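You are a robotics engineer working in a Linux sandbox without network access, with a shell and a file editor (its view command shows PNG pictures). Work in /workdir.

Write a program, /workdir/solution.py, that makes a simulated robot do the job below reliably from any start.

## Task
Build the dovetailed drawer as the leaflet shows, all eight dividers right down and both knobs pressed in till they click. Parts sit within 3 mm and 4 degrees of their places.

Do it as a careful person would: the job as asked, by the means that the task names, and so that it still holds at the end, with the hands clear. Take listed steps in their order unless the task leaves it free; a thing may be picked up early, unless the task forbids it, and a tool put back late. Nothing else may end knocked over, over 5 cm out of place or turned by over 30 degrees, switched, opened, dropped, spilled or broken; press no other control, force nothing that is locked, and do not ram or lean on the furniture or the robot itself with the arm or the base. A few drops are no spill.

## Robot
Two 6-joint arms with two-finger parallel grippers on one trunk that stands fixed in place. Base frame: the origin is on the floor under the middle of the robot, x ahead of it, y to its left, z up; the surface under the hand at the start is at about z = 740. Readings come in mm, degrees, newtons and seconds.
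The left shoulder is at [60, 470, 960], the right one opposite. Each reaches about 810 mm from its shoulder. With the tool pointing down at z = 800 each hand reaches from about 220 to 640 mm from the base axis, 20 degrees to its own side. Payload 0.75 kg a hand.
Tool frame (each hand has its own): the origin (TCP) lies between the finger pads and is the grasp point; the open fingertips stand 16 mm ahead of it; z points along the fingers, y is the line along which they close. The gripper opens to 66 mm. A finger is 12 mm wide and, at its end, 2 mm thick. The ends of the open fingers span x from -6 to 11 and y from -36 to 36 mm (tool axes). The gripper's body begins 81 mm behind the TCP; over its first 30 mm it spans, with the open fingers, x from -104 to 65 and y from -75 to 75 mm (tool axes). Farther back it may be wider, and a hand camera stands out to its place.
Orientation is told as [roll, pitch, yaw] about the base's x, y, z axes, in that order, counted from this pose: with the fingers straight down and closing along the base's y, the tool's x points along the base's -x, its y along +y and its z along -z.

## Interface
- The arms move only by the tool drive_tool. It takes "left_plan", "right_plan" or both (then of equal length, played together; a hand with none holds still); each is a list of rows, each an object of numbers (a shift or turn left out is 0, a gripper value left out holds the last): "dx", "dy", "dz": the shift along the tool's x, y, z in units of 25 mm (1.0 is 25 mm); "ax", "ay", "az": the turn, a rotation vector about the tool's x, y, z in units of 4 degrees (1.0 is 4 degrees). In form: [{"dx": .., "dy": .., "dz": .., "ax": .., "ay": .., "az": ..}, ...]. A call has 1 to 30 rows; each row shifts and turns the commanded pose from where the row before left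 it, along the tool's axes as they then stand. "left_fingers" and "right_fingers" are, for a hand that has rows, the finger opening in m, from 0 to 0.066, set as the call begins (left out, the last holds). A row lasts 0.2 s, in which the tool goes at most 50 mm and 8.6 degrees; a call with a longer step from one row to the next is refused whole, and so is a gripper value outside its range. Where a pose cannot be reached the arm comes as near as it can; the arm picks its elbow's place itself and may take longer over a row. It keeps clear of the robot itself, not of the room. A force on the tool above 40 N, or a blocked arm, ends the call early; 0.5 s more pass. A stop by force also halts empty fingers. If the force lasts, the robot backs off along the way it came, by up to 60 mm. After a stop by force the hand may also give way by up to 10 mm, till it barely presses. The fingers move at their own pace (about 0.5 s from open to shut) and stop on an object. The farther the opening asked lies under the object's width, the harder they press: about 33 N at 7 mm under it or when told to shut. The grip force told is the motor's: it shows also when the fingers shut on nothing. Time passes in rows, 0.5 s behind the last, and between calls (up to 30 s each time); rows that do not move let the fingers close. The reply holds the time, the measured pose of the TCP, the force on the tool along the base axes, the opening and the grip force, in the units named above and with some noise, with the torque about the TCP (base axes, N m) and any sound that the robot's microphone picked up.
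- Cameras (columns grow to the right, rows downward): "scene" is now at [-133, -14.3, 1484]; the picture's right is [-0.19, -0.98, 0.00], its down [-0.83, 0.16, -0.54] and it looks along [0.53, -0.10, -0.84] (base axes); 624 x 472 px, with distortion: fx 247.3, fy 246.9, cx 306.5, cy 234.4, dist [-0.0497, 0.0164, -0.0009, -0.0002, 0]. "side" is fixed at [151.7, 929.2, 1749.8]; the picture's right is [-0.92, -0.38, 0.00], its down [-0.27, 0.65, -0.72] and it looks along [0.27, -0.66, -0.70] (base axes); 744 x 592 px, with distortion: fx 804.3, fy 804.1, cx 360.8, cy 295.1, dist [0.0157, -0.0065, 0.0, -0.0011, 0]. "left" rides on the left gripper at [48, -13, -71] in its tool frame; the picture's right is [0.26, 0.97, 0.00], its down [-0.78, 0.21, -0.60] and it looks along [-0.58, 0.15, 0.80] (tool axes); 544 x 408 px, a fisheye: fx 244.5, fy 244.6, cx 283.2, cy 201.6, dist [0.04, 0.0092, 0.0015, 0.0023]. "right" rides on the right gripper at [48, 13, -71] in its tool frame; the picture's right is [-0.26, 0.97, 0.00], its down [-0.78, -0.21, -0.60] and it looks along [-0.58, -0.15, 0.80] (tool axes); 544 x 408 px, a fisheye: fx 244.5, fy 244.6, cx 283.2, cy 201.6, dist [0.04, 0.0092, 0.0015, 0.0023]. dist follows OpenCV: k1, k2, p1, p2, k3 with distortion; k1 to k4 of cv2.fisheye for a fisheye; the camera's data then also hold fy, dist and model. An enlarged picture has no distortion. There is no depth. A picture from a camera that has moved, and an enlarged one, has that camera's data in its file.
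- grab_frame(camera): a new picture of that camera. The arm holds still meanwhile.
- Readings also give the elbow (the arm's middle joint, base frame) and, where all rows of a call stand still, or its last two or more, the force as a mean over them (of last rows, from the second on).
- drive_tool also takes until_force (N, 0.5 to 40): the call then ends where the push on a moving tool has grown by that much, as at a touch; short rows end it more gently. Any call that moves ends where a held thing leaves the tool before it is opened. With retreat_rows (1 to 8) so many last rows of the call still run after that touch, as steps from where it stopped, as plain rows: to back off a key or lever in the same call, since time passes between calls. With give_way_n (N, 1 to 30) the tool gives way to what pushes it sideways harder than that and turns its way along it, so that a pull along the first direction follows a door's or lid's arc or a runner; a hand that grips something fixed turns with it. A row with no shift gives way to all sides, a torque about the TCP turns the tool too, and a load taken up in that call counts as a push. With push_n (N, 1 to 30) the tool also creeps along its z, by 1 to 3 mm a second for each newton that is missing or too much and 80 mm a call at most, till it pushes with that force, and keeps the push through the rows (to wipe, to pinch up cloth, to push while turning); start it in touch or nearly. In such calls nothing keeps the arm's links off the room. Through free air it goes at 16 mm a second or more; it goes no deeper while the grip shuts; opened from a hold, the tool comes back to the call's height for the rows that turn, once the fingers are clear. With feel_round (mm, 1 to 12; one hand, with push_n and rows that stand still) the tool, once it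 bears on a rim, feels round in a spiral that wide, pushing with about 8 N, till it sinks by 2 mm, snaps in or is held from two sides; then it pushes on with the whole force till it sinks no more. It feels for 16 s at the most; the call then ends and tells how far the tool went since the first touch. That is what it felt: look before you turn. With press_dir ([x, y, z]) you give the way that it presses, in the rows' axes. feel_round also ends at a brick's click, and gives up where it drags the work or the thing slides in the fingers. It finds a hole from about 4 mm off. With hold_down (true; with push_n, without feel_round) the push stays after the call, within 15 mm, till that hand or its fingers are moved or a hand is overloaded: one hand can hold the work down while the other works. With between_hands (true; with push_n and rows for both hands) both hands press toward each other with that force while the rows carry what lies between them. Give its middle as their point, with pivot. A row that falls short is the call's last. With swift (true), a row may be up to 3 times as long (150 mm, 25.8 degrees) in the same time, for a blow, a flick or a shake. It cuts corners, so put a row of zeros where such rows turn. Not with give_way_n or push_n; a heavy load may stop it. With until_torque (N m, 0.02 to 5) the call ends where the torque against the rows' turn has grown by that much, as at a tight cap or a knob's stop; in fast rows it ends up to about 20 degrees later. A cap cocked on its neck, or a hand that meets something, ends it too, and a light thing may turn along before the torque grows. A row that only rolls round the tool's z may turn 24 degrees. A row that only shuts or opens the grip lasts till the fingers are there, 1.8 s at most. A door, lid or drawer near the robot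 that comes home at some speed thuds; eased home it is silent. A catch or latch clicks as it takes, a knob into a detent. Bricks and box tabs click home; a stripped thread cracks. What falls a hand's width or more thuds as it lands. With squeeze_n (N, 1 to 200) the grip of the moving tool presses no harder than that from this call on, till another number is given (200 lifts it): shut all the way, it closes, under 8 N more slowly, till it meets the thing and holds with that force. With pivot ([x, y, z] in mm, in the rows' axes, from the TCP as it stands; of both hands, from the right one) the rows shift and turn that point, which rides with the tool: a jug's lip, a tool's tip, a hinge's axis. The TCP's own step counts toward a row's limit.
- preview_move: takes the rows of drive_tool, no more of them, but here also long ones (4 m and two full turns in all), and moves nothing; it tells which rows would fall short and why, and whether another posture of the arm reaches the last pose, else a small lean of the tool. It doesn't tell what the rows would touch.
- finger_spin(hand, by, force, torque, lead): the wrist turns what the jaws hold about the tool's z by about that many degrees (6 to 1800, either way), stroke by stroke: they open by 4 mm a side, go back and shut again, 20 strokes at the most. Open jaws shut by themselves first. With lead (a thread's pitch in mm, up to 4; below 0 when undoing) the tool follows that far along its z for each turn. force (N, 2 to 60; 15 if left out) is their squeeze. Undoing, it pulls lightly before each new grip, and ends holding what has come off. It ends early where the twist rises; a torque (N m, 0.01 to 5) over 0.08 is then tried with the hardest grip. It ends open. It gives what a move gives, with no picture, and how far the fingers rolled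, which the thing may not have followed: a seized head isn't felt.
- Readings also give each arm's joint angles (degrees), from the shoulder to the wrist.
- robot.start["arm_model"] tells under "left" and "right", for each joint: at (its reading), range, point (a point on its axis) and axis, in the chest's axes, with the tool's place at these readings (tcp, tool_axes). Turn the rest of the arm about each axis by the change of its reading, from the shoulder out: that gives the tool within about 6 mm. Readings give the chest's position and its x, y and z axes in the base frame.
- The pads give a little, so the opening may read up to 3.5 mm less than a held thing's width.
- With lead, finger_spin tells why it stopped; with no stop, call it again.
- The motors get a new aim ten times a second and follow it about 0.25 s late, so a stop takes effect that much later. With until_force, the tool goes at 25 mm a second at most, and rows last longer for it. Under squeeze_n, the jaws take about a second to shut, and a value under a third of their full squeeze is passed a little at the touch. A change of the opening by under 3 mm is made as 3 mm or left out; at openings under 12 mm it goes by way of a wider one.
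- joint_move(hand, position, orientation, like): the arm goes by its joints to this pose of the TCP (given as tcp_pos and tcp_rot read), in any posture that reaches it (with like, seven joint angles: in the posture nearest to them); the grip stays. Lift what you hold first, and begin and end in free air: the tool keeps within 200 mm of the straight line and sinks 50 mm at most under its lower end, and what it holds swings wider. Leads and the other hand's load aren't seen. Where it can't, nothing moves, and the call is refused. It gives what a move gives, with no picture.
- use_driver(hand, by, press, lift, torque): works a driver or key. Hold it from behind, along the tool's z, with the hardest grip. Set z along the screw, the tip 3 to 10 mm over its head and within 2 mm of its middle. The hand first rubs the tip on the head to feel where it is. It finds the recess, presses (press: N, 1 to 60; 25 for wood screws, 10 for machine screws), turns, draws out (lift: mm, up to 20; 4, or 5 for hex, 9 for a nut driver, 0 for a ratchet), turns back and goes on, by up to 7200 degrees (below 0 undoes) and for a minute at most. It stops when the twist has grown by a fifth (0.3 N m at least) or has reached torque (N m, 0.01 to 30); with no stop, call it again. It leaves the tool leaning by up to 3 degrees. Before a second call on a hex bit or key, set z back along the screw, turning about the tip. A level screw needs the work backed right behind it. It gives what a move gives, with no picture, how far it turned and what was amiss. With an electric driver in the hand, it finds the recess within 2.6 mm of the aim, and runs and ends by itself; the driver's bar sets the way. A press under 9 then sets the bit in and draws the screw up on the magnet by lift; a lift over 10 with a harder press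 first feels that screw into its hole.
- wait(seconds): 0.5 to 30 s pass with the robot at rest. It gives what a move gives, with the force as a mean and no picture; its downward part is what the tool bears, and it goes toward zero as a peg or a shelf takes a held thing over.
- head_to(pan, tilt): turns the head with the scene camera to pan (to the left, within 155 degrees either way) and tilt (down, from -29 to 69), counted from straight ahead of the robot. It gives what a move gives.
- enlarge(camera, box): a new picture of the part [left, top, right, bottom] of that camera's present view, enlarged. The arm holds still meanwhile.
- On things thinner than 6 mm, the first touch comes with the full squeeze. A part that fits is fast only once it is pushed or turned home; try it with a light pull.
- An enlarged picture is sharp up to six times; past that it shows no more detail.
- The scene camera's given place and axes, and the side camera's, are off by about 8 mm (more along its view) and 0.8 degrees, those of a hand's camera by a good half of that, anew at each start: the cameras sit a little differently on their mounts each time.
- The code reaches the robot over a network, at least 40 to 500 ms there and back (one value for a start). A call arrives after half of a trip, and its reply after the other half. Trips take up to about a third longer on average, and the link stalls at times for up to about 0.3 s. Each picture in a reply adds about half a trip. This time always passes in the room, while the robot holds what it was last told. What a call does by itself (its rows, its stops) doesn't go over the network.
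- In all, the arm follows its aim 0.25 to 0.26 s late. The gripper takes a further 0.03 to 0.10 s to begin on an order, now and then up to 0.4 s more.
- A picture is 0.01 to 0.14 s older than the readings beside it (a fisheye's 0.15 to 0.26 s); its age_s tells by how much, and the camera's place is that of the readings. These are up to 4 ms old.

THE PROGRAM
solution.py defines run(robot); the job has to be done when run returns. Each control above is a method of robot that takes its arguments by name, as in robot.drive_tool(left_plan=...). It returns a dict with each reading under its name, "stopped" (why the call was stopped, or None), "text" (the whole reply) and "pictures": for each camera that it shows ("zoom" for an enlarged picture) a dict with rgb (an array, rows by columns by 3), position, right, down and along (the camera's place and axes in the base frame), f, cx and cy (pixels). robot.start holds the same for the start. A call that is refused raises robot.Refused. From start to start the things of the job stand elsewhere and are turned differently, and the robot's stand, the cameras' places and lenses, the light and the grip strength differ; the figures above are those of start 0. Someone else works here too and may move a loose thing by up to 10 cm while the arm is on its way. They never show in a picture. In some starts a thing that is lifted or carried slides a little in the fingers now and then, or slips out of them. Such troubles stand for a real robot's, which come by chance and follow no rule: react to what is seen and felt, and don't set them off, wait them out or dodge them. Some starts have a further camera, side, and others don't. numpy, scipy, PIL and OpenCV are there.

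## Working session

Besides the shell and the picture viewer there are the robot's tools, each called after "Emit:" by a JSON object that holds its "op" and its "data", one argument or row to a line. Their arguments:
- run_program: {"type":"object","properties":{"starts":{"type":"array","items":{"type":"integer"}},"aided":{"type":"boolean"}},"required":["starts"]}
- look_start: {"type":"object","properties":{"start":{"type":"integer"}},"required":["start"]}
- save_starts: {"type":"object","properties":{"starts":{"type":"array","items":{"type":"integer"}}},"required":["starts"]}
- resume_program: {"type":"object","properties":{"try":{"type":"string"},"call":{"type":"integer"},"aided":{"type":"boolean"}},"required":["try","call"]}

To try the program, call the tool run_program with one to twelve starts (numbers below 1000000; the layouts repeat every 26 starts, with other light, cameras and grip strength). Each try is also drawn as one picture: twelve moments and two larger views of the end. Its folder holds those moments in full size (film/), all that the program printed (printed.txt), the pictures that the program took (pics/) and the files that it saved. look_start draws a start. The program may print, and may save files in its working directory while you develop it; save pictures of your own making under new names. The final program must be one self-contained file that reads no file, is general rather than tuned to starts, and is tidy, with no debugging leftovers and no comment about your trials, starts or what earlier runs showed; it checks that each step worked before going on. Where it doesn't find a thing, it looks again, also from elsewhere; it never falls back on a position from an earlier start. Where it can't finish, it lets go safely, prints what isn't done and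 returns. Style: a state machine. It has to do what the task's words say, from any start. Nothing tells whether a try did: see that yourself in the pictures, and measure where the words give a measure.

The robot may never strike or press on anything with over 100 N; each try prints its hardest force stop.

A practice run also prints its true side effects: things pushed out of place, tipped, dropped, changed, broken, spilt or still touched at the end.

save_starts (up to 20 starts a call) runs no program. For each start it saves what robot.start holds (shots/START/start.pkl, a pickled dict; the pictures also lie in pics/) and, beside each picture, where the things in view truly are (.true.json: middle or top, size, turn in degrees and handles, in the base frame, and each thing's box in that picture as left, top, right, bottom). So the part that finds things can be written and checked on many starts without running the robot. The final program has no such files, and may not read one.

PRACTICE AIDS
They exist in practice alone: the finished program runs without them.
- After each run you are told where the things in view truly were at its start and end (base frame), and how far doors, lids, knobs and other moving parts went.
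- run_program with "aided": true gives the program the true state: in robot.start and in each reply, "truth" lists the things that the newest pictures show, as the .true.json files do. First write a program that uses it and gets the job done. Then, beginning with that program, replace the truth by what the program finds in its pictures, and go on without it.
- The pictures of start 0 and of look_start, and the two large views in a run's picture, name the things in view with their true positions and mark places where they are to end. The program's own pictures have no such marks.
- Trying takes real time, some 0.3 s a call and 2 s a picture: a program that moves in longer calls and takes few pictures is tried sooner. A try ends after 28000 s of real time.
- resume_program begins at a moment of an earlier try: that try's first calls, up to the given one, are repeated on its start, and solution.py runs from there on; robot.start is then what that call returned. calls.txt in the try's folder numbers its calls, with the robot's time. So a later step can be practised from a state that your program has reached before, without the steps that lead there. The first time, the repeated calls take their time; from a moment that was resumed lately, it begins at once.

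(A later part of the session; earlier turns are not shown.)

Emit:
{"op": "run_program", "data": {
  "starts": [185,186,187,188,189,190,191,192,193,194,195,196]
}}

```text
start 185: the program ran to its end; ended at 1688 s after 788 calls; force stops 0; side effects: none; picture: runs/069_start185/film.png
truly, at the start (base frame, mm): oak drawer bottom middle [451.0, 14.0, 745.0], turned 51.0 degrees; dovetailed side middle [591.0, 219.0, 768.0], turned -86.0 degrees; dovetailed side middle [472.0, -167.0, 768.0], turned 93.0 degrees; ash back board middle [581.0, 496.0, 768.0], turned 128.0 degrees; walnut face board middle [500.0, -448.0, 768.0], turned -174.0 degrees; long divider middle [585.0, 339.0, 767.0], turned 2.0 degrees; long divider middle [586.0, 305.0, 767.0], turned 2.0 degrees; long divider middle [588.0, 270.0, 767.0], turned 2.0 degrees; short divider middle [447.0, -229.0, 767.0], turned 2.0 degrees; short divider middle [448.0, -264.0, 767.0], turned 2.0 degrees; short divider middle [449.0, -299.0, 767.0], turned 2.0 degrees; short divider middle [450.0, -334.0, 767.0], turned 2.0 degrees; short divider middle [451.0, -369.0, 767.0], turned 2.0 degrees; turned knob middle [581.0, -278.0, 760.0], turned -91.0 degrees; turned knob middle [580.0, -338.0, 760.0], turned -91.0 degrees; wide grooved holder middle [449.0, -299.0, 749.0], turned -88.0 degrees
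truly, at the end (base frame, mm): oak drawer bottom middle [373.0, 34.0, 745.0], turned -3.0 degrees; dovetailed side middle [494.0, 28.0, 768.0], turned 177.0 degrees; dovetailed side middle [252.0, 40.0, 768.0], turned -3.0 degrees; ash back board middle [377.0, 117.0, 768.0], turned 177.0 degrees; walnut face board middle [369.0, -50.0, 768.0], turned -3.0 degrees; long divider middle [373.0, 33.0, 770.0], turned 177.0 degrees; long divider middle [375.0, 72.0, 770.0], turned 177.0 degrees; long divider middle [371.0, -6.0, 770.0], turned -3.0 degrees; short divider middle [452.0, 30.0, 770.0], turned -93.0 degrees; short divider middle [412.0, 32.0, 770.0], turned -93.0 degrees; short divider middle [373.0, 34.0, 770.0], turned 87.0 degrees; short divider middle [294.0, 37.0, 770.0], turned 87.0 degrees; short divider middle [334.0, 35.0, 770.0], turned 87.0 degrees; turned knob middle [427.0, -70.0, 768.0], turned -3.0 degrees; turned knob middle [309.0, -64.0, 768.0], turned -3.0 degrees; wide grooved holder middle [449.0, -300.0, 749.0], turned -88.0 degrees
the back: it stands on the tails
long divider 2: the left arm was stopped: stopped in row 9 (left hand): the held thing left the tool; the commanded pose is now the measured one
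The drawer is built.

start 186: the program ran to its end; ended at 1283 s after 675 calls; force stops 0; side effects: none; picture: runs/069_start186/film.png
truly, at the start (base frame, mm): oak drawer bottom middle [408.0, -9.0, 745.0], turned 180.0 degrees; dovetailed side middle [427.0, 128.0, 768.0], turned -89.0 degrees; dovetailed side middle [403.0, -183.0, 768.0], turned 92.0 degrees; ash back board middle [605.0, 465.0, 768.0], turned -49.0 degrees; walnut face board middle [639.0, -476.0, 768.0], turned -168.0 degrees; long divider middle [555.0, 281.0, 767.0], turned -8.0 degrees; long divider middle [550.0, 247.0, 767.0], turned -8.0 degrees; long divider middle [545.0, 212.0, 767.0], turned -8.0 degrees; short divider middle [456.0, -262.0, 767.0], turned -1.0 degrees; short divider middle [455.0, -297.0, 767.0], turned -1.0 degrees; short divider middle [454.0, -332.0, 767.0], turned -1.0 degrees; short divider middle [453.0, -367.0, 767.0], turned -1.0 degrees; short divider middle [452.0, -402.0, 767.0], turned -1.0 degrees; turned knob middle [592.0, -275.0, 760.0], turned -75.0 degrees; turned knob middle [608.0, -333.0, 760.0], turned -75.0 degrees; wide grooved holder middle [454.0, -332.0, 749.0], turned -91.0 degrees
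truly, at the end (base frame, mm): oak drawer bottom middle [389.0, -3.0, 745.0], turned 179.0 degrees; dovetailed side middle [268.0, -2.0, 768.0], turned -1.0 degrees; dovetailed side middle [511.0, -4.0, 768.0], turned 179.0 degrees; ash back board middle [390.0, 80.0, 768.0], turned 179.0 degrees; walnut face board middle [389.0, -87.0, 768.0], turned -1.0 degrees; long divider middle [389.0, 35.0, 770.0], turned 179.0 degrees; long divider middle [389.0, -4.0, 770.0], turned -1.0 degrees; long divider middle [388.0, -43.0, 770.0], turned -1.0 degrees; short divider middle [389.0, -4.0, 770.0], turned -90.0 degrees; short divider middle [350.0, -3.0, 770.0], turned -90.0 degrees; short divider middle [311.0, -3.0, 770.0], turned 90.0 degrees; short divider middle [468.0, -4.0, 770.0], turned 89.0 degrees; short divider middle [428.0, -4.0, 770.0], turned 90.0 degrees; turned knob middle [330.0, -104.0, 768.0], turned -1.0 degrees; turned knob middle [448.0, -105.0, 768.0], turned -1.0 degrees; wide grooved holder middle [454.0, -331.0, 749.0], turned -92.0 degrees
The drawer is built.

start 187: the program ran to its end; ended at 1836 s after 839 calls; force stops 0; side effects: none; picture: runs/069_start187/film.png
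truly, at the start (base frame, mm): oak drawer bottom middle [477.0, -13.0, 745.0], turned 100.0 degrees; dovetailed side middle [471.0, 149.0, 768.0], turned -93.0 degrees; dovetailed side middle [563.0, -174.0, 768.0], turned 85.0 degrees; ash back board middle [601.0, 362.0, 768.0], turned 6.0 degrees; walnut face board middle [537.0, -479.0, 768.0], turned -177.0 degrees; long divider middle [487.0, 296.0, 767.0], turned 4.0 degrees; long divider middle [489.0, 262.0, 767.0], turned 4.0 degrees; long divider middle [491.0, 227.0, 767.0], turned 4.0 degrees; short divider middle [367.0, -265.0, 767.0], turned 8.0 degrees; short divider middle [372.0, -299.0, 767.0], turned 8.0 degrees; short divider middle [376.0, -334.0, 767.0], turned 8.0 degrees; short divider middle [381.0, -369.0, 767.0], turned 8.0 degrees; short divider middle [386.0, -403.0, 767.0], turned 8.0 degrees; turned knob middle [520.0, -246.0, 760.0], turned -84.0 degrees; turned knob middle [526.0, -306.0, 760.0], turned -84.0 degrees; wide grooved holder middle [376.0, -334.0, 749.0], turned -82.0 degrees
truly, at the end (base frame, mm): oak drawer bottom middle [367.0, 18.0, 745.0], turned 177.0 degrees; dovetailed side middle [488.0, 11.0, 768.0], turned 177.0 degrees; dovetailed side middle [246.0, 25.0, 768.0], turned -3.0 degrees; ash back board middle [371.0, 103.0, 768.0], turned 177.0 degrees; walnut face board middle [362.0, -66.0, 768.0], turned -3.0 degrees; long divider middle [364.0, -21.0, 770.0], turned 177.0 degrees; long divider middle [366.0, 18.0, 770.0], turned 177.0 degrees; long divider middle [369.0, 56.0, 770.0], turned -3.0 degrees; short divider middle [445.0, 13.0, 770.0], turned 87.0 degrees; short divider middle [406.0, 15.0, 770.0], turned 87.0 degrees; short divider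 middle [367.0, 17.0, 770.0], turned 87.0 degrees; short divider middle [327.0, 19.0, 770.0], turned 87.0 degrees; short divider middle [288.0, 22.0, 770.0], turned -93.0 degrees; turned knob middle [420.0, -86.0, 768.0], turned -3.0 degrees; turned knob middle [303.0, -80.0, 768.0], turned -3.0 degrees; wide grooved holder middle [376.0, -334.0, 749.0], turned -82.0 degrees
the back: it stands on the tails
short divider 5: the bottom is not where it should be
short divider 5: the bottom is not where it should be
short divider 5: the bottom is not where it should be
short divider 5: the short is not where it should be
short divider 5: the short is not where it should be
short divider 5: the short is not where it should be
The drawer is built.

start 188: the program ran to its end; ended at 1307 s after 738 calls; force stops 0; side effects: none; picture: runs/069_start188/film.png
truly, at the start (base frame, mm): oak drawer bottom middle [409.0, 55.0, 745.0], turned 50.0 degrees; dovetailed side middle [484.0, 240.0, 768.0], turned -94.0 degrees; dovetailed side middle [516.0, -124.0, 768.0], turned 93.0 degrees; ash back board middle [694.0, 521.0, 768.0], turned 7.0 degrees; walnut face board middle [637.0, -390.0, 768.0], turned 166.0 degrees; long divider middle [486.0, 416.0, 767.0], turned -6.0 degrees; long divider middle [482.0, 381.0, 767.0], turned -6.0 degrees; long divider middle [478.0, 346.0, 767.0], turned -6.0 degrees; short divider middle [492.0, -169.0, 767.0], turned -3.0 degrees; short divider middle [490.0, -204.0, 767.0], turned -3.0 degrees; short divider middle [488.0, -239.0, 767.0], turned -3.0 degrees; short divider middle [486.0, -274.0, 767.0], turned -3.0 degrees; short divider middle [484.0, -309.0, 767.0], turned -3.0 degrees; turned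 knob middle [716.0, -212.0, 760.0], turned -51.0 degrees; turned knob middle [753.0, -259.0, 760.0], turned -51.0 degrees; narrow grooved holder middle [482.0, 381.0, 749.0], turned -96.0 degrees
truly, at the end (base frame, mm): oak drawer bottom middle [383.0, 22.0, 745.0], turned 1.0 degrees; dovetailed side middle [505.0, 24.0, 768.0], turned -179.0 degrees; dovetailed side middle [262.0, 20.0, 768.0], turned 1.0 degrees; ash back board middle [382.0, 107.0, 768.0], turned -179.0 degrees; walnut face board middle [385.0, -62.0, 768.0], turned 1.0 degrees; long divider middle [384.0, -17.0, 770.0], turned -179.0 degrees; long divider middle [383.0, 61.0, 770.0], turned -179.0 degrees; long divider middle [384.0, 22.0, 770.0], turned -179.0 degrees; short divider middle [305.0, 20.0, 770.0], turned 91.0 degrees; short divider middle [383.0, 22.0, 770.0], turned -89.0 degrees; short divider middle [344.0, 21.0, 770.0], turned -89.0 degrees; short divider middle [462.0, 23.0, 770.0], turned 91.0 degrees; short divider middle [423.0, 22.0, 770.0], turned 91.0 degrees; turned knob middle [445.0, -78.0, 768.0], turned 1.0 degrees; turned knob middle [327.0, -80.0, 768.0], turned 1.0 degrees; narrow grooved holder middle [482.0, 381.0, 749.0], turned -96.0 degrees
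The drawer is built.

start 189: the program ran to its end; ended at 1335 s after 753 calls; force stops 0; side effects: none; picture: runs/069_start189/film.png
truly, at the start (base frame, mm): oak drawer bottom middle [426.0, 22.0, 745.0], turned -173.0 degrees; dovetailed side middle [543.0, 252.0, 768.0], turned -105.0 degrees; dovetailed side middle [616.0, -138.0, 768.0], turned 86.0 degrees; ash back board middle [459.0, 514.0, 768.0], turned -141.0 degrees; walnut face board middle [603.0, -401.0, 768.0], turned 170.0 degrees; long divider middle [497.0, 384.0, 767.0], turned 1.0 degrees; long divider middle [498.0, 349.0, 767.0], turned 1.0 degrees; long divider middle [499.0, 314.0, 767.0], turned 1.0 degrees; short divider middle [420.0, -174.0, 767.0], turned 1.0 degrees; short divider middle [421.0, -209.0, 767.0], turned 1.0 degrees; short divider middle [421.0, -244.0, 767.0], turned 1.0 degrees; short divider middle [422.0, -279.0, 767.0], turned 1.0 degrees; short divider middle [423.0, -314.0, 767.0], turned 1.0 degrees; turned knob middle [560.0, -239.0, 760.0], turned -97.0 degrees; turned knob middle [552.0, -299.0, 760.0], turned -97.0 degrees; narrow grooved holder middle [498.0, 349.0, 749.0], turned -89.0 degrees
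truly, at the end (base frame, mm): oak drawer bottom middle [388.0, 26.0, 745.0], turned -177.0 degrees; dovetailed side middle [268.0, 19.0, 768.0], turned 3.0 degrees; dovetailed side middle [510.0, 32.0, 768.0], turned -177.0 degrees; ash back board middle [384.0, 109.0, 768.0], turned -177.0 degrees; walnut face board middle [394.0, -58.0, 768.0], turned 3.0 degrees; long divider middle [391.0, -14.0, 770.0], turned -177.0 degrees; long divider middle [386.0, 64.0, 770.0], turned -177.0 degrees; long divider middle [389.0, 25.0, 770.0], turned 3.0 degrees; short divider middle [467.0, 30.0, 770.0], turned 93.0 degrees; short divider middle [428.0, 28.0, 770.0], turned -87.0 degrees; short divider middle [389.0, 25.0, 770.0], turned -87.0 degrees; short divider middle [349.0, 23.0, 770.0], turned 93.0 degrees; short divider middle [310.0, 21.0, 770.0], turned 93.0 degrees; turned knob middle [336.0, -78.0, 768.0], turned 3.0 degrees; turned knob middle [453.0, -72.0, 768.0], turned 3.0 degrees; narrow grooved holder middle [498.0, 349.0, 749.0], turned -89.0 degrees
long divider 3: one end stands on the rim
long divider 3: one end stands on the rim
The drawer is built.

start 190: the program ran to its end; ended at 1777 s after 777 calls; force stops 0; side effects: none; picture: runs/069_start190/film.png
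truly, at the start (base frame, mm): oak drawer bottom middle [523.0, -77.0, 745.0], turned 132.0 degrees; dovetailed side middle [509.0, 109.0, 768.0], turned -89.0 degrees; dovetailed side middle [576.0, -259.0, 768.0], turned 90.0 degrees; ash back board middle [596.0, 302.0, 768.0], turned 7.0 degrees; walnut face board middle [562.0, -541.0, 768.0], turned 176.0 degrees; long divider middle [464.0, 225.0, 767.0], turned -2.0 degrees; long divider middle [462.0, 190.0, 767.0], turned -2.0 degrees; long divider middle [461.0, 155.0, 767.0], turned -2.0 degrees; short divider middle [465.0, -323.0, 767.0], turned -1.0 degrees; short divider middle [465.0, -358.0, 767.0], turned -1.0 degrees; short divider middle [464.0, -393.0, 767.0], turned -1.0 degrees; short divider middle [463.0, -428.0, 767.0], turned -1.0 degrees; short divider middle [463.0, -463.0, 767.0], turned -1.0 degrees; turned knob middle [599.0, -391.0, 760.0], turned -95.0 degrees; turned knob middle [593.0, -451.0, 760.0], turned -95.0 degrees; wide grooved holder middle [464.0, -393.0, 749.0], turned -91.0 degrees
truly, at the end (base frame, mm): oak drawer bottom middle [368.0, -11.0, 745.0], turned -178.0 degrees; dovetailed side middle [246.0, -14.0, 768.0], turned 2.0 degrees; dovetailed side middle [489.0, -8.0, 768.0], turned -178.0 degrees; ash back board middle [365.0, 74.0, 768.0], turned -178.0 degrees; walnut face board middle [370.0, -96.0, 768.0], turned 2.0 degrees; long divider middle [369.0, -50.0, 770.0], turned 2.0 degrees; long divider middle [367.0, -11.0, 770.0], turned -178.0 degrees; long divider middle [366.0, 28.0, 770.0], turned -178.0 degrees; short divider middle [446.0, -9.0, 770.0], turned 92.0 degrees; short divider middle [407.0, -11.0, 770.0], turned 92.0 degrees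; short divider middle [367.0, -12.0, 770.0], turned 92.0 degrees; short divider middle [289.0, -14.0, 770.0], turned 92.0 degrees; short divider middle [328.0, -13.0, 770.0], turned 92.0 degrees; turned knob middle [430.0, -110.0, 768.0], turned 2.0 degrees; turned knob middle [312.0, -114.0, 768.0], turned 2.0 degrees; wide grooved holder middle [464.0, -393.0, 749.0], turned -91.0 degrees
short divider 3: one end stands on the rim
short divider 4: one end stands on the rim
The drawer is built.

start 191: the program ran to its end; ended at 1335 s after 723 calls; force stops 0; side effects: none; picture: runs/069_start191/film.png
truly, at the start (base frame, mm): oak drawer bottom middle [464.0, 120.0, 745.0], turned 4.0 degrees; dovetailed side middle [675.0, 236.0, 768.0], turned -92.0 degrees; dovetailed side middle [576.0, -61.0, 768.0], turned 117.0 degrees; ash back board middle [608.0, 461.0, 768.0], turned 5.0 degrees; walnut face board middle [514.0, -389.0, 768.0], turned -177.0 degrees; long divider middle [477.0, 382.0, 767.0], turned -6.0 degrees; long divider middle [473.0, 347.0, 767.0], turned -6.0 degrees; long divider middle [470.0, 312.0, 767.0], turned -6.0 degrees; short divider middle [520.0, -160.0, 767.0], turned -1.0 degrees; short divider middle [520.0, -195.0, 767.0], turned -1.0 degrees; short divider middle [519.0, -230.0, 767.0], turned -1.0 degrees; short divider middle [518.0, -265.0, 767.0], turned -1.0 degrees; short divider middle [517.0, -300.0, 767.0], turned -1.0 degrees; turned knob middle [690.0, -257.0, 760.0], turned -86.0 degrees; turned knob middle [694.0, -316.0, 760.0], turned -86.0 degrees; narrow grooved holder middle [473.0, 347.0, 749.0], turned -96.0 degrees
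truly, at the end (base frame, mm): oak drawer bottom middle [366.0, 48.0, 745.0], turned -5.0 degrees; dovetailed side middle [245.0, 58.0, 768.0], turned -5.0 degrees; dovetailed side middle [487.0, 37.0, 768.0], turned 175.0 degrees; ash back board middle [373.0, 131.0, 768.0], turned 175.0 degrees; walnut face board middle [359.0, -36.0, 768.0], turned -5.0 degrees; long divider middle [366.0, 47.0, 770.0], turned 175.0 degrees; long divider middle [369.0, 86.0, 770.0], turned 175.0 degrees; long divider middle [362.0, 8.0, 770.0], turned -5.0 degrees; short divider middle [287.0, 54.0, 770.0], turned 85.0 degrees; short divider middle [327.0, 51.0, 770.0], turned 85.0 degrees; short divider middle [366.0, 47.0, 770.0], turned 85.0 degrees; short divider middle [405.0, 44.0, 770.0], turned 85.0 degrees; short divider middle [444.0, 41.0, 770.0], turned 85.0 degrees; turned knob middle [416.0, -58.0, 768.0], turned -5.0 degrees; turned knob middle [299.0, -48.0, 768.0], turned -5.0 degrees; narrow grooved holder middle [473.0, 347.0, 749.0], turned -96.0 degrees
The drawer is built.

start 192: the program ran to its end; ended at 1538 s after 727 calls; force stops 0; side effects: none; picture: runs/069_start192/film.png
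truly, at the start (base frame, mm): oak drawer bottom middle [415.0, -70.0, 745.0], turned -162.0 degrees; dovetailed side middle [509.0, 94.0, 768.0], turned -98.0 degrees; dovetailed side middle [606.0, -285.0, 768.0], turned 92.0 degrees; ash back board middle [396.0, 428.0, 768.0], turned 166.0 degrees; walnut face board middle [561.0, -554.0, 768.0], turned 175.0 degrees; long divider middle [428.0, 255.0, 767.0], turned -11.0 degrees; long divider middle [422.0, 221.0, 767.0], turned -11.0 degrees; long divider middle [416.0, 186.0, 767.0], turned -11.0 degrees; short divider middle [439.0, -324.0, 767.0], turned -7.0 degrees; short divider middle [434.0, -359.0, 767.0], turned -7.0 degrees; short divider middle [430.0, -394.0, 767.0], turned -7.0 degrees; short divider middle [426.0, -428.0, 767.0], turned -7.0 degrees; short divider middle [422.0, -463.0, 767.0], turned -7.0 degrees; turned knob middle [724.0, -384.0, 760.0], turned -126.0 degrees; turned knob middle [689.0, -432.0, 760.0], turned -126.0 degrees; wide grooved holder middle [430.0, -394.0, 749.0], turned -97.0 degrees
truly, at the end (base frame, mm): oak drawer bottom middle [390.0, -23.0, 745.0], turned -178.0 degrees; dovetailed side middle [269.0, -28.0, 768.0], turned 2.0 degrees; dovetailed side middle [511.0, -18.0, 768.0], turned -177.0 degrees; ash back board middle [386.0, 60.0, 768.0], turned -178.0 degrees; walnut face board middle [394.0, -107.0, 768.0], turned 2.0 degrees; long divider middle [390.0, -24.0, 770.0], turned -178.0 degrees; long divider middle [388.0, 15.0, 770.0], turned -178.0 degrees; long divider middle [392.0, -63.0, 770.0], turned 2.0 degrees; short divider middle [311.0, -27.0, 770.0], turned 92.0 degrees; short divider middle [351.0, -25.0, 770.0], turned 93.0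 degrees; short divider middle [390.0, -23.0, 770.0], turned 92.0 degrees; short divider middle [429.0, -22.0, 770.0], turned 92.0 degrees; short divider middle [469.0, -20.0, 770.0], turned 92.0 degrees; turned knob middle [336.0, -126.0, 768.0], turned 2.0 degrees; turned knob middle [454.0, -121.0, 768.0], turned 2.0 degrees; wide grooved holder middle [430.0, -394.0, 749.0], turned -97.0 degrees
the far side: no back is to be seen
The drawer is built.

start 193: the program ran to its end; ended at 1314 s after 683 calls; force stops 0; side effects: none; picture: runs/069_start193/film.png
truly, at the start (base frame, mm): oak drawer bottom middle [458.0, 59.0, 745.0], turned 179.0 degrees; dovetailed side middle [483.0, 215.0, 768.0], turned -63.0 degrees; dovetailed side middle [466.0, -107.0, 768.0], turned 83.0 degrees; ash back board middle [463.0, 489.0, 768.0], turned 11.0 degrees; walnut face board middle [568.0, -388.0, 768.0], turned -177.0 degrees; long divider middle [603.0, 399.0, 767.0], turned 1.0 degrees; long divider middle [603.0, 364.0, 767.0], turned 1.0 degrees; long divider middle [604.0, 329.0, 767.0], turned 1.0 degrees; short divider middle [464.0, -164.0, 767.0], turned -5.0 degrees; short divider middle [461.0, -199.0, 767.0], turned -5.0 degrees; short divider middle [459.0, -234.0, 767.0], turned -5.0 degrees; short divider middle [456.0, -269.0, 767.0], turned -5.0 degrees; short divider middle [453.0, -304.0, 767.0], turned -5.0 degrees; turned knob middle [665.0, -198.0, 760.0], turned -100.0 degrees; turned knob middle [655.0, -257.0, 760.0], turned -100.0 degrees; wide grooved holder middle [459.0, -234.0, 749.0], turned -95.0 degrees
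truly, at the end (base frame, mm): oak drawer bottom middle [398.0, 38.0, 745.0], turned -179.0 degrees; dovetailed side middle [519.0, 39.0, 768.0], turned -179.0 degrees; dovetailed side middle [277.0, 37.0, 768.0], turned 1.0 degrees; ash back board middle [397.0, 121.0, 768.0], turned -179.0 degrees; walnut face board middle [399.0, -46.0, 768.0], turned 1.0 degrees; long divider middle [398.0, 77.0, 770.0], turned -179.0 degrees; long divider middle [398.0, 38.0, 770.0], turned 1.0 degrees; long divider middle [398.0, -1.0, 770.0], turned 1.0 degrees; short divider middle [319.0, 37.0, 770.0], turned 91.0 degrees; short divider middle [359.0, 37.0, 770.0], turned 91.0 degrees; short divider middle [398.0, 38.0, 770.0], turned 91.0 degrees; short divider middle [437.0, 38.0, 770.0], turned 91.0 degrees; short divider middle [477.0, 39.0, 770.0], turned 91.0 degrees; turned knob middle [340.0, -63.0, 768.0], turned 1.0 degrees; turned knob middle [458.0, -62.0, 768.0], turned 1.0 degrees
The drawer is built.

start 194: the program ran to its end; ended at 1358 s after 712 calls; force stops 0; side effects: none; picture: runs/069_start194/film.png
truly, at the start (base frame, mm): oak drawer bottom middle [533.0, -15.0, 745.0], turned -163.0 degrees; dovetailed side middle [479.0, 145.0, 768.0], turned -74.0 degrees; dovetailed side middle [458.0, -166.0, 768.0], turned 85.0 degrees; ash back board middle [585.0, 432.0, 768.0], turned -177.0 degrees; walnut face board middle [502.0, -424.0, 768.0], turned -170.0 degrees; long divider middle [539.0, 330.0, 767.0], turned -8.0 degrees; long divider middle [534.0, 296.0, 767.0], turned -8.0 degrees; long divider middle [529.0, 261.0, 767.0], turned -8.0 degrees; short divider middle [445.0, -216.0, 767.0], turned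 1.0 degrees; short divider middle [446.0, -251.0, 767.0], turned 1.0 degrees; short divider middle [446.0, -286.0, 767.0], turned 1.0 degrees; short divider middle [447.0, -321.0, 767.0], turned 1.0 degrees; short divider middle [448.0, -356.0, 767.0], turned 1.0 degrees; turned knob middle [728.0, -266.0, 760.0], turned -97.0 degrees; turned knob middle [720.0, -326.0, 760.0], turned -97.0 degrees; narrow grooved holder middle [534.0, 296.0, 749.0], turned -98.0 degrees
truly, at the end (base frame, mm): oak drawer bottom middle [390.0, 16.0, 745.0], turned -173.0 degrees; dovetailed side middle [510.0, 32.0, 768.0], turned -173.0 degrees; dovetailed side middle [270.0, 1.0, 768.0], turned 7.0 degrees; ash back board middle [379.0, 100.0, 768.0], turned -173.0 degrees; walnut face board middle [401.0, -67.0, 768.0], turned 7.0 degrees; long divider middle [395.0, -22.0, 770.0], turned -173.0 degrees; long divider middle [385.0, 55.0, 770.0], turned -173.0 degrees; long divider middle [390.0, 17.0, 770.0], turned -173.0 degrees; short divider middle [312.0, 7.0, 770.0], turned 98.0 degrees; short divider middle [351.0, 12.0, 770.0], turned 98.0 degrees; short divider middle [468.0, 27.0, 770.0], turned 98.0 degrees; short divider middle [390.0, 16.0, 770.0], turned 98.0 degrees; short divider middle [429.0, 21.0, 770.0], turned 98.0 degrees; turned knob middle [345.0, -91.0, 768.0], turned 7.0 degrees; turned knob middle [462.0, -76.0, 768.0], turned 7.0 degrees; wide grooved holder middle [446.0, -287.0, 749.0], turned -89.0 degrees
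the back: the left arm was stopped: stopped in row 7 (left hand): the held thing left the tool; the commanded pose is now the measured one
The drawer is built.

start 195: the program ran to its end; ended at 1253 s after 713 calls; force stops 0; side effects: none; picture: runs/069_start195/film.png
truly, at the start (base frame, mm): oak drawer bottom middle [507.0, -2.0, 745.0], turned 141.0 degrees; dovetailed side middle [526.0, 193.0, 768.0], turned -79.0 degrees; dovetailed side middle [529.0, -166.0, 768.0], turned 87.0 degrees; ash back board middle [640.0, 475.0, 768.0], turned 6.0 degrees; walnut face board middle [551.0, -457.0, 768.0], turned -174.0 degrees; long divider middle [512.0, 353.0, 767.0], turned -24.0 degrees; long divider middle [498.0, 321.0, 767.0], turned -24.0 degrees; long divider middle [484.0, 289.0, 767.0], turned -24.0 degrees; short divider middle [519.0, -218.0, 767.0], turned 4.0 degrees; short divider middle [521.0, -253.0, 767.0], turned 4.0 degrees; short divider middle [524.0, -288.0, 767.0], turned 4.0 degrees; short divider middle [526.0, -323.0, 767.0], turned 4.0 degrees; short divider middle [529.0, -358.0, 767.0], turned 4.0 degrees; turned knob middle [669.0, -302.0, 760.0], turned -85.0 degrees; turned knob middle [674.0, -362.0, 760.0], turned -85.0 degrees; narrow grooved holder middle [498.0, 321.0, 749.0], turned -114.0 degrees
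truly, at the end (base frame, mm): oak drawer bottom middle [387.0, 18.0, 745.0], turned 177.0 degrees; dovetailed side middle [508.0, 13.0, 768.0], turned 178.0 degrees; dovetailed side middle [266.0, 24.0, 768.0], turned -3.0 degrees; ash back board middle [390.0, 102.0, 768.0], turned 177.0 degrees; walnut face board middle [384.0, -66.0, 768.0], turned -3.0 degrees; long divider middle [385.0, -21.0, 770.0], turned 177.0 degrees; long divider middle [387.0, 18.0, 770.0], turned 177.0 degrees; long divider middle [388.0, 57.0, 770.0], turned 178.0 degrees; short divider middle [465.0, 15.0, 770.0], turned 88.0 degrees; short divider middle [426.0, 16.0, 770.0], turned 88.0 degrees; short divider middle [386.0, 18.0, 770.0], turned 88.0 degrees; short divider middle [347.0, 20.0, 770.0], turned 88.0 degrees; short divider middle [308.0, 22.0, 770.0], turned 88.0 degrees; turned knob middle [324.0, -80.0, 768.0], turned -3.0 degrees; turned knob middle [442.0, -85.0, 768.0], turned -3.0 degrees; narrow grooved holder middle [498.0, 321.0, 749.0], turned -114.0 degrees
The drawer is built.

start 196: the program ran to its end; ended at 1530 s after 690 calls; force stops 0; side effects: none; picture: runs/069_start196/film.png
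truly, at the start (base frame, mm): oak drawer bottom middle [486.0, 34.0, 745.0], turned 24.0 degrees; dovetailed side middle [499.0, 215.0, 768.0], turned -83.0 degrees; dovetailed side middle [533.0, -123.0, 768.0], turned 99.0 degrees; ash back board middle [428.0, 391.0, 768.0], turned 4.0 degrees; walnut face board middle [651.0, -416.0, 768.0], turned 178.0 degrees; long divider middle [594.0, 338.0, 767.0], turned 2.0 degrees; long divider middle [595.0, 303.0, 767.0], turned 2.0 degrees; long divider middle [597.0, 268.0, 767.0], turned 2.0 degrees; short divider middle [512.0, -218.0, 767.0], turned 5.0 degrees; short divider middle [515.0, -253.0, 767.0], turned 5.0 degrees; short divider middle [518.0, -288.0, 767.0], turned 5.0 degrees; short divider middle [521.0, -323.0, 767.0], turned 5.0 degrees; short divider middle [523.0, -358.0, 767.0], turned 5.0 degrees; turned knob middle [736.0, -286.0, 760.0], turned -88.0 degrees; turned knob middle [738.0, -346.0, 760.0], turned -88.0 degrees; narrow grooved holder middle [595.0, 303.0, 749.0], turned -88.0 degrees
truly, at the end (base frame, mm): oak drawer bottom middle [372.0, 4.0, 745.0], turned 3.0 degrees; dovetailed side middle [492.0, 9.0, 768.0], turned -177.0 degrees; dovetailed side middle [250.0, -2.0, 768.0], turned 2.0 degrees; ash back board middle [367.0, 87.0, 768.0], turned -178.0 degrees; walnut face board middle [375.0, -82.0, 768.0], turned 3.0 degrees; long divider middle [369.0, 42.0, 770.0], turned -177.0 degrees; long divider middle [371.0, 3.0, 770.0], turned 3.0 degrees; long divider middle [372.0, -36.0, 770.0], turned 3.0 degrees; short divider middle [410.0, 5.0, 770.0], turned 92.0 degrees; short divider middle [371.0, 3.0, 770.0], turned 92.0 degrees; short divider middle [332.0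, 1.0, 770.0], turned 92.0 degrees; short divider middle [292.0, -1.0, 770.0], turned -87.0 degrees; short divider middle [450.0, 7.0, 770.0], turned 92.0 degrees; turned knob middle [317.0, -101.0, 768.0], turned 3.0 degrees; turned knob middle [435.0, -95.0, 768.0], turned 3.0 degrees; wide grooved holder middle [517.0, -290.0, 749.0], turned -85.0 degrees
The drawer is built.
```

```bash
cd /workdir; ls runs/069_start187 runs/069_start187/film | head -40; cat runs/069_start187/printed.txt; tail -5 runs/069_start187/calls.txt | cut -c1-150; sed -n 560,736p dev/i_build.py
```

```text
runs/069_start187:
calls.txt
film
film.png
pics
printed.txt
solution.py

runs/069_start187/film:
00_0s.png
01_62s.png
02_113s.png
03_164s.png
04_258s.png
05_402s.png
06_631s.png
07_827s.png
08_1020s.png
09_1211s.png
10_1490s.png
11_1836s.png
the back: it stands on the tails
short divider 5: the bottom is not where it should be
short divider 5: the bottom is not where it should be
short divider 5: the bottom is not where it should be
short divider 5: the short is not where it should be
short divider 5: the short is not where it should be
short divider 5: the short is not where it should be
The drawer is built.
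835 1825.1 s drive_tool
836 1827.4 s drive_tool
837 1827.8 s grab_frame
838 1828.4 s enlarge
839 1835.3 s drive_tool
        return self.push_wall if kind == "face" and self.job.mends == 0 and self.bench.slack() > 2.3 else None

    def push_wall(self):
        """One fingertip pushes low on the outside, while the other stays clear of what is inside.

        The trunk leaves no room to push on the near side, so the bottom is pushed into it from the far side."""
        part, bench, (along, across) = self.job.part, self.bench, self.offset()[:2]
        wall, height, roll = (bench.built[1], 8, 9) if part.kind == "side" else (part, 28, 32)
        outside = wall.solid.low[1]
        hold = self.approach(wall, leanings((0, outside - 7, height), roll, 33), 66)
        arm, start = self.arm, wall.T @ hold
        arm.line(lifted(start, 12), 10, learning=0.7)
        arm.line(start, 4)
        arm.line(pose(wall.T[:3, 1] * (13 - across)) @ start, 1.5, learning=0)
        pushed = (arm.pose[:3, 3] - start[:3, 3]) @ wall.T[:3, 1] - 7
        arm.line(pose(-wall.T[:3, 1] * 12) @ arm.planned, 3, learning=0)
        arm.line(arm.overhead(arm.planned), 10)
        put(bench.built, pose(wall.T[:3, 1] * max(0, pushed + across * (wall is part))) @ bench.bottom.T)
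        part.T = self.seat @ pose(EX * along)
        return self.check

    def slide_side(self):
        """A corner of the tongue stands on the root of a tail: the side is drawn along till the corner drops in."""
        side, way = self.job.part, -np.sign(self.offset()[5])
        opening = THICKNESS["side"] + 16
        hold = self.approach(side, [hold for hold, _ in Grasp.holds(side)], opening)
        arm = self.arm
        arm.line(lifted(side.T @ hold, 12), 10, learning=0.7)
        arm.line(side.T @ hold, 4)
        arm.set_fingers(0)
        gripped, distance = arm.pose, max(0, -way * self.offset()[0]) + 1.2
        for extra in (0, 1, 2):
            arm.line(side.T @ pose(((distance + extra) * way, 0, -1)) @ hold, 0.8, learning=0)
            if (arm.pose - gripped)[:3, 3] @ side.T[:3, 0] * way > distance - 0.8:
                break
        arm.set_fingers(opening)
        arm.line(arm.overhead(arm.planned), 10)
        side.T = side.T @ pose(-EX * self.offset()[0])
        return self.push_wall

    def pinch_knob(self):
        """One finger goes inside the face and one behind the knob, so that the drawer isn't pushed along."""
        knob = self.job.part
        middle = (THICKNESS["face"] - self.offset()[0] + knob.solid.low[0]) / 2 + 1
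        knob.T = self.seat @ pose(EX * self.offset()[0])
        hold = self.approach(knob, [flat(middle, 0, 0, np.pi / 2) @ T for T in leanings((0, 0, -6))], 66)
        self.arm.line(knob.T @ hold, 6)
        clicks = self.rig.clicks
        self.arm.set_fingers(0, 6)
        self.arm.set_fingers(66)
        self.job.clicked |= self.rig.clicks > clicks
        self.arm.line(self.arm.overhead(self.arm.planned), 10)
        knob.T = self.seat
        return self.check

    def press_down(self):
        """The shut fingers press on the higher end, or near the middle."""
        part, (first, second) = self.job.part, self.end_heights()
        along = 19.5 if abs(first - second) < 3 else np.sign(second - first) * (58 if part.kind == "short" else 98)
        top = (along, 0, part.solid.high[2])
        hold = self.approach(part, [flat(*top, np.pi / 2) @ T for T in leanings((0, 0, 0))] + leanings(top), 0)
        self.arm.line(lifted(part.T @ hold, 10), 10, learning=0.7)
        self.arm.line(lifted(part.T @ hold, 2), 3, learning=0)
        self.arm.send([self.arm.aim] * 15, push_n=15)
        self.arm.back_off(EZ * 90)
        part.T = between(part.T, self.seat, 0.7)
        return self.check

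    def retake(self):
        print(f"{self.job.name}: it is not at its seat")
        self.job.troubles += 1
        return self.plan_grasp([self.job.part])

    # ---- ending, and getting out of trouble

    def inspect(self):
        """Checks the boards, knobs and dividers once more, now that all are in; the face comes last."""
        if self.inspected:
            return self.finish
        self.inspected, self.jobs, self.done = True, self.done[:3:-1] + self.done[2:4], self.done[:2]
        for job in self.jobs:
            job.mends = 0
        return self.choose

    def finish(self):
        self.use(None)
        print("Not sure to be home: " + ", ".join(job.name for job in self.doubtful) if self.doubtful else "The drawer is built.")
        return None

    def recover(self):
        """Takes the hand, with what it holds, out of the work the way it came; then tries again."""
        arm, job, bench = self.arm, self.job, self.bench
        if arm is None:
            return self.survey
        for holder in self.rig.arms:
            if holder.held and not holder.grips(holder.held):
                bench.lose(holder.held)
                holder.held = None
        if arm.held and self.on_tails():
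            return self.lower_board if job.troubles % 3 else self.release
        if arm.held:
            self.lift_out()
        else:
            if arm.opening > 3 and arm.squeeze > 5:
                arm.set_fingers(arm.opening + 12)
            if job.part in bench.strays:
                arm.line(arm.pose @ pose(-EZ * 40), 6, learning=0)
            arm.line(arm.overhead(arm.pose), 6, learning=0)
        arm.jump(arm.planned)
        if arm.other.held:
            bench.take_out(job.part)
            arm = self.use(arm.other)
        fast = job.clicked if job.kind == "knob" else job.part in bench.confirmed
        if job.part and job.misses > 1 and not arm.held and not fast:
            job.misses = 0
            bench.lose(job.part)
        if not arm.held or job.troubles % 3 == 0:
            return self.survey
        return self.stop_over if job.troubles % 6 == 5 else self.bring

    def search(self):
        """Finds a part that has fallen: roughly with the head, then with a hand too, each time from another side."""
        job, bench, part = self.job, self.bench, self.bench.lost[0]
        self.use(None)
        last, reach = part.T, 60 + 30 * job.troubles
        likely = [last] + [job.origin] * (part is job.part and job.origin is not None)
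        head = bench.zoom_round(part, reach)
        if Fallen([head], part, bench.bodies, reach, bench.table_rim).find(likely) > 0.5:
            likely, reach = likely + [part.T], 30
            head = bench.zoom_round(part, reach)
        else:
            part.T = last
        arm = self.use(min(self.rig.arms, key=lambda arm: np.linalg.norm(part.centre() - arm.chain.shoulder)))
        outward = np.arctan2(*(part.centre() - arm.chain.shoulder)[1::-1]) + (25, 0, -25)[job.troubles % 3] * DEG
        back = pose(np.array([0.6, 0, -0.5]) * part.solid.high[0] - 110 * EZ)
        looks = [arm.overhead(flat(*part.centre(), outward) @ pose(axes=turn(EY * tilt * DEG) @ DOWN) @ back)
                 for tilt in range(-50, 31, 10)]
        arm.travel(min(looks, key=lambda T: arm.strain(T) + slant(T) + max(0, 280 - T[0, 3])), 66)
        hand = bench.look(arm).views[0]
        if Fallen([hand, head], part, bench.bodies, reach, bench.table_rim).find(likely) < 0.45:
            part.T = last
            raise Trouble(f"the fallen {part.kind} is not to be seen")
        if part.kind == "knob":
            along = part.T[:3, 0]
            across = unit(np.cross(EZ + 0.1 * unit(arm.chain.shoulder - part.centre()) * (along[2] > 0.7), along))
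            part.T = pose(part.T[:3, 3], np.c_[along, across, np.cross(along, across)])
        elif part.kind in BOARDS and abs(part.T[2, 2]) < 0.8:
            lie_right_way([hand, head], part, bench.bodies)
        elif part.kind in BOARDS:
            part.T = part.T @ about(part.solid.middle, EY * np.pi * (part.T[2, 2] < 0))
            face_right_way([hand, head], part)
        bench.add_stray(part)
        if part is job.part and self.at_seat():
            bench.take_out(part)
            self.join()
        return self.choose

    def give_up(self):
        """Lets go of what a hand holds, at a free place or where it was taken, and takes the hands away."""
        print("Not done: " + ", ".join(job.name for job in self.jobs))
        for arm in self.rig.arms:
            if arm.held and arm.grips(arm.held):
                self.use(arm)
                if self.on_tails():
                    self.release()
                else:
                    self.lift_out()
                    self.set_down(next(self.places_to_stand(), self.job.origin))
            arm.held = None
        self.use(None)


def run(robot):
    builder = Builder(robot)
    state = builder.begin
    while state:
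        state = builder.step(state)
```

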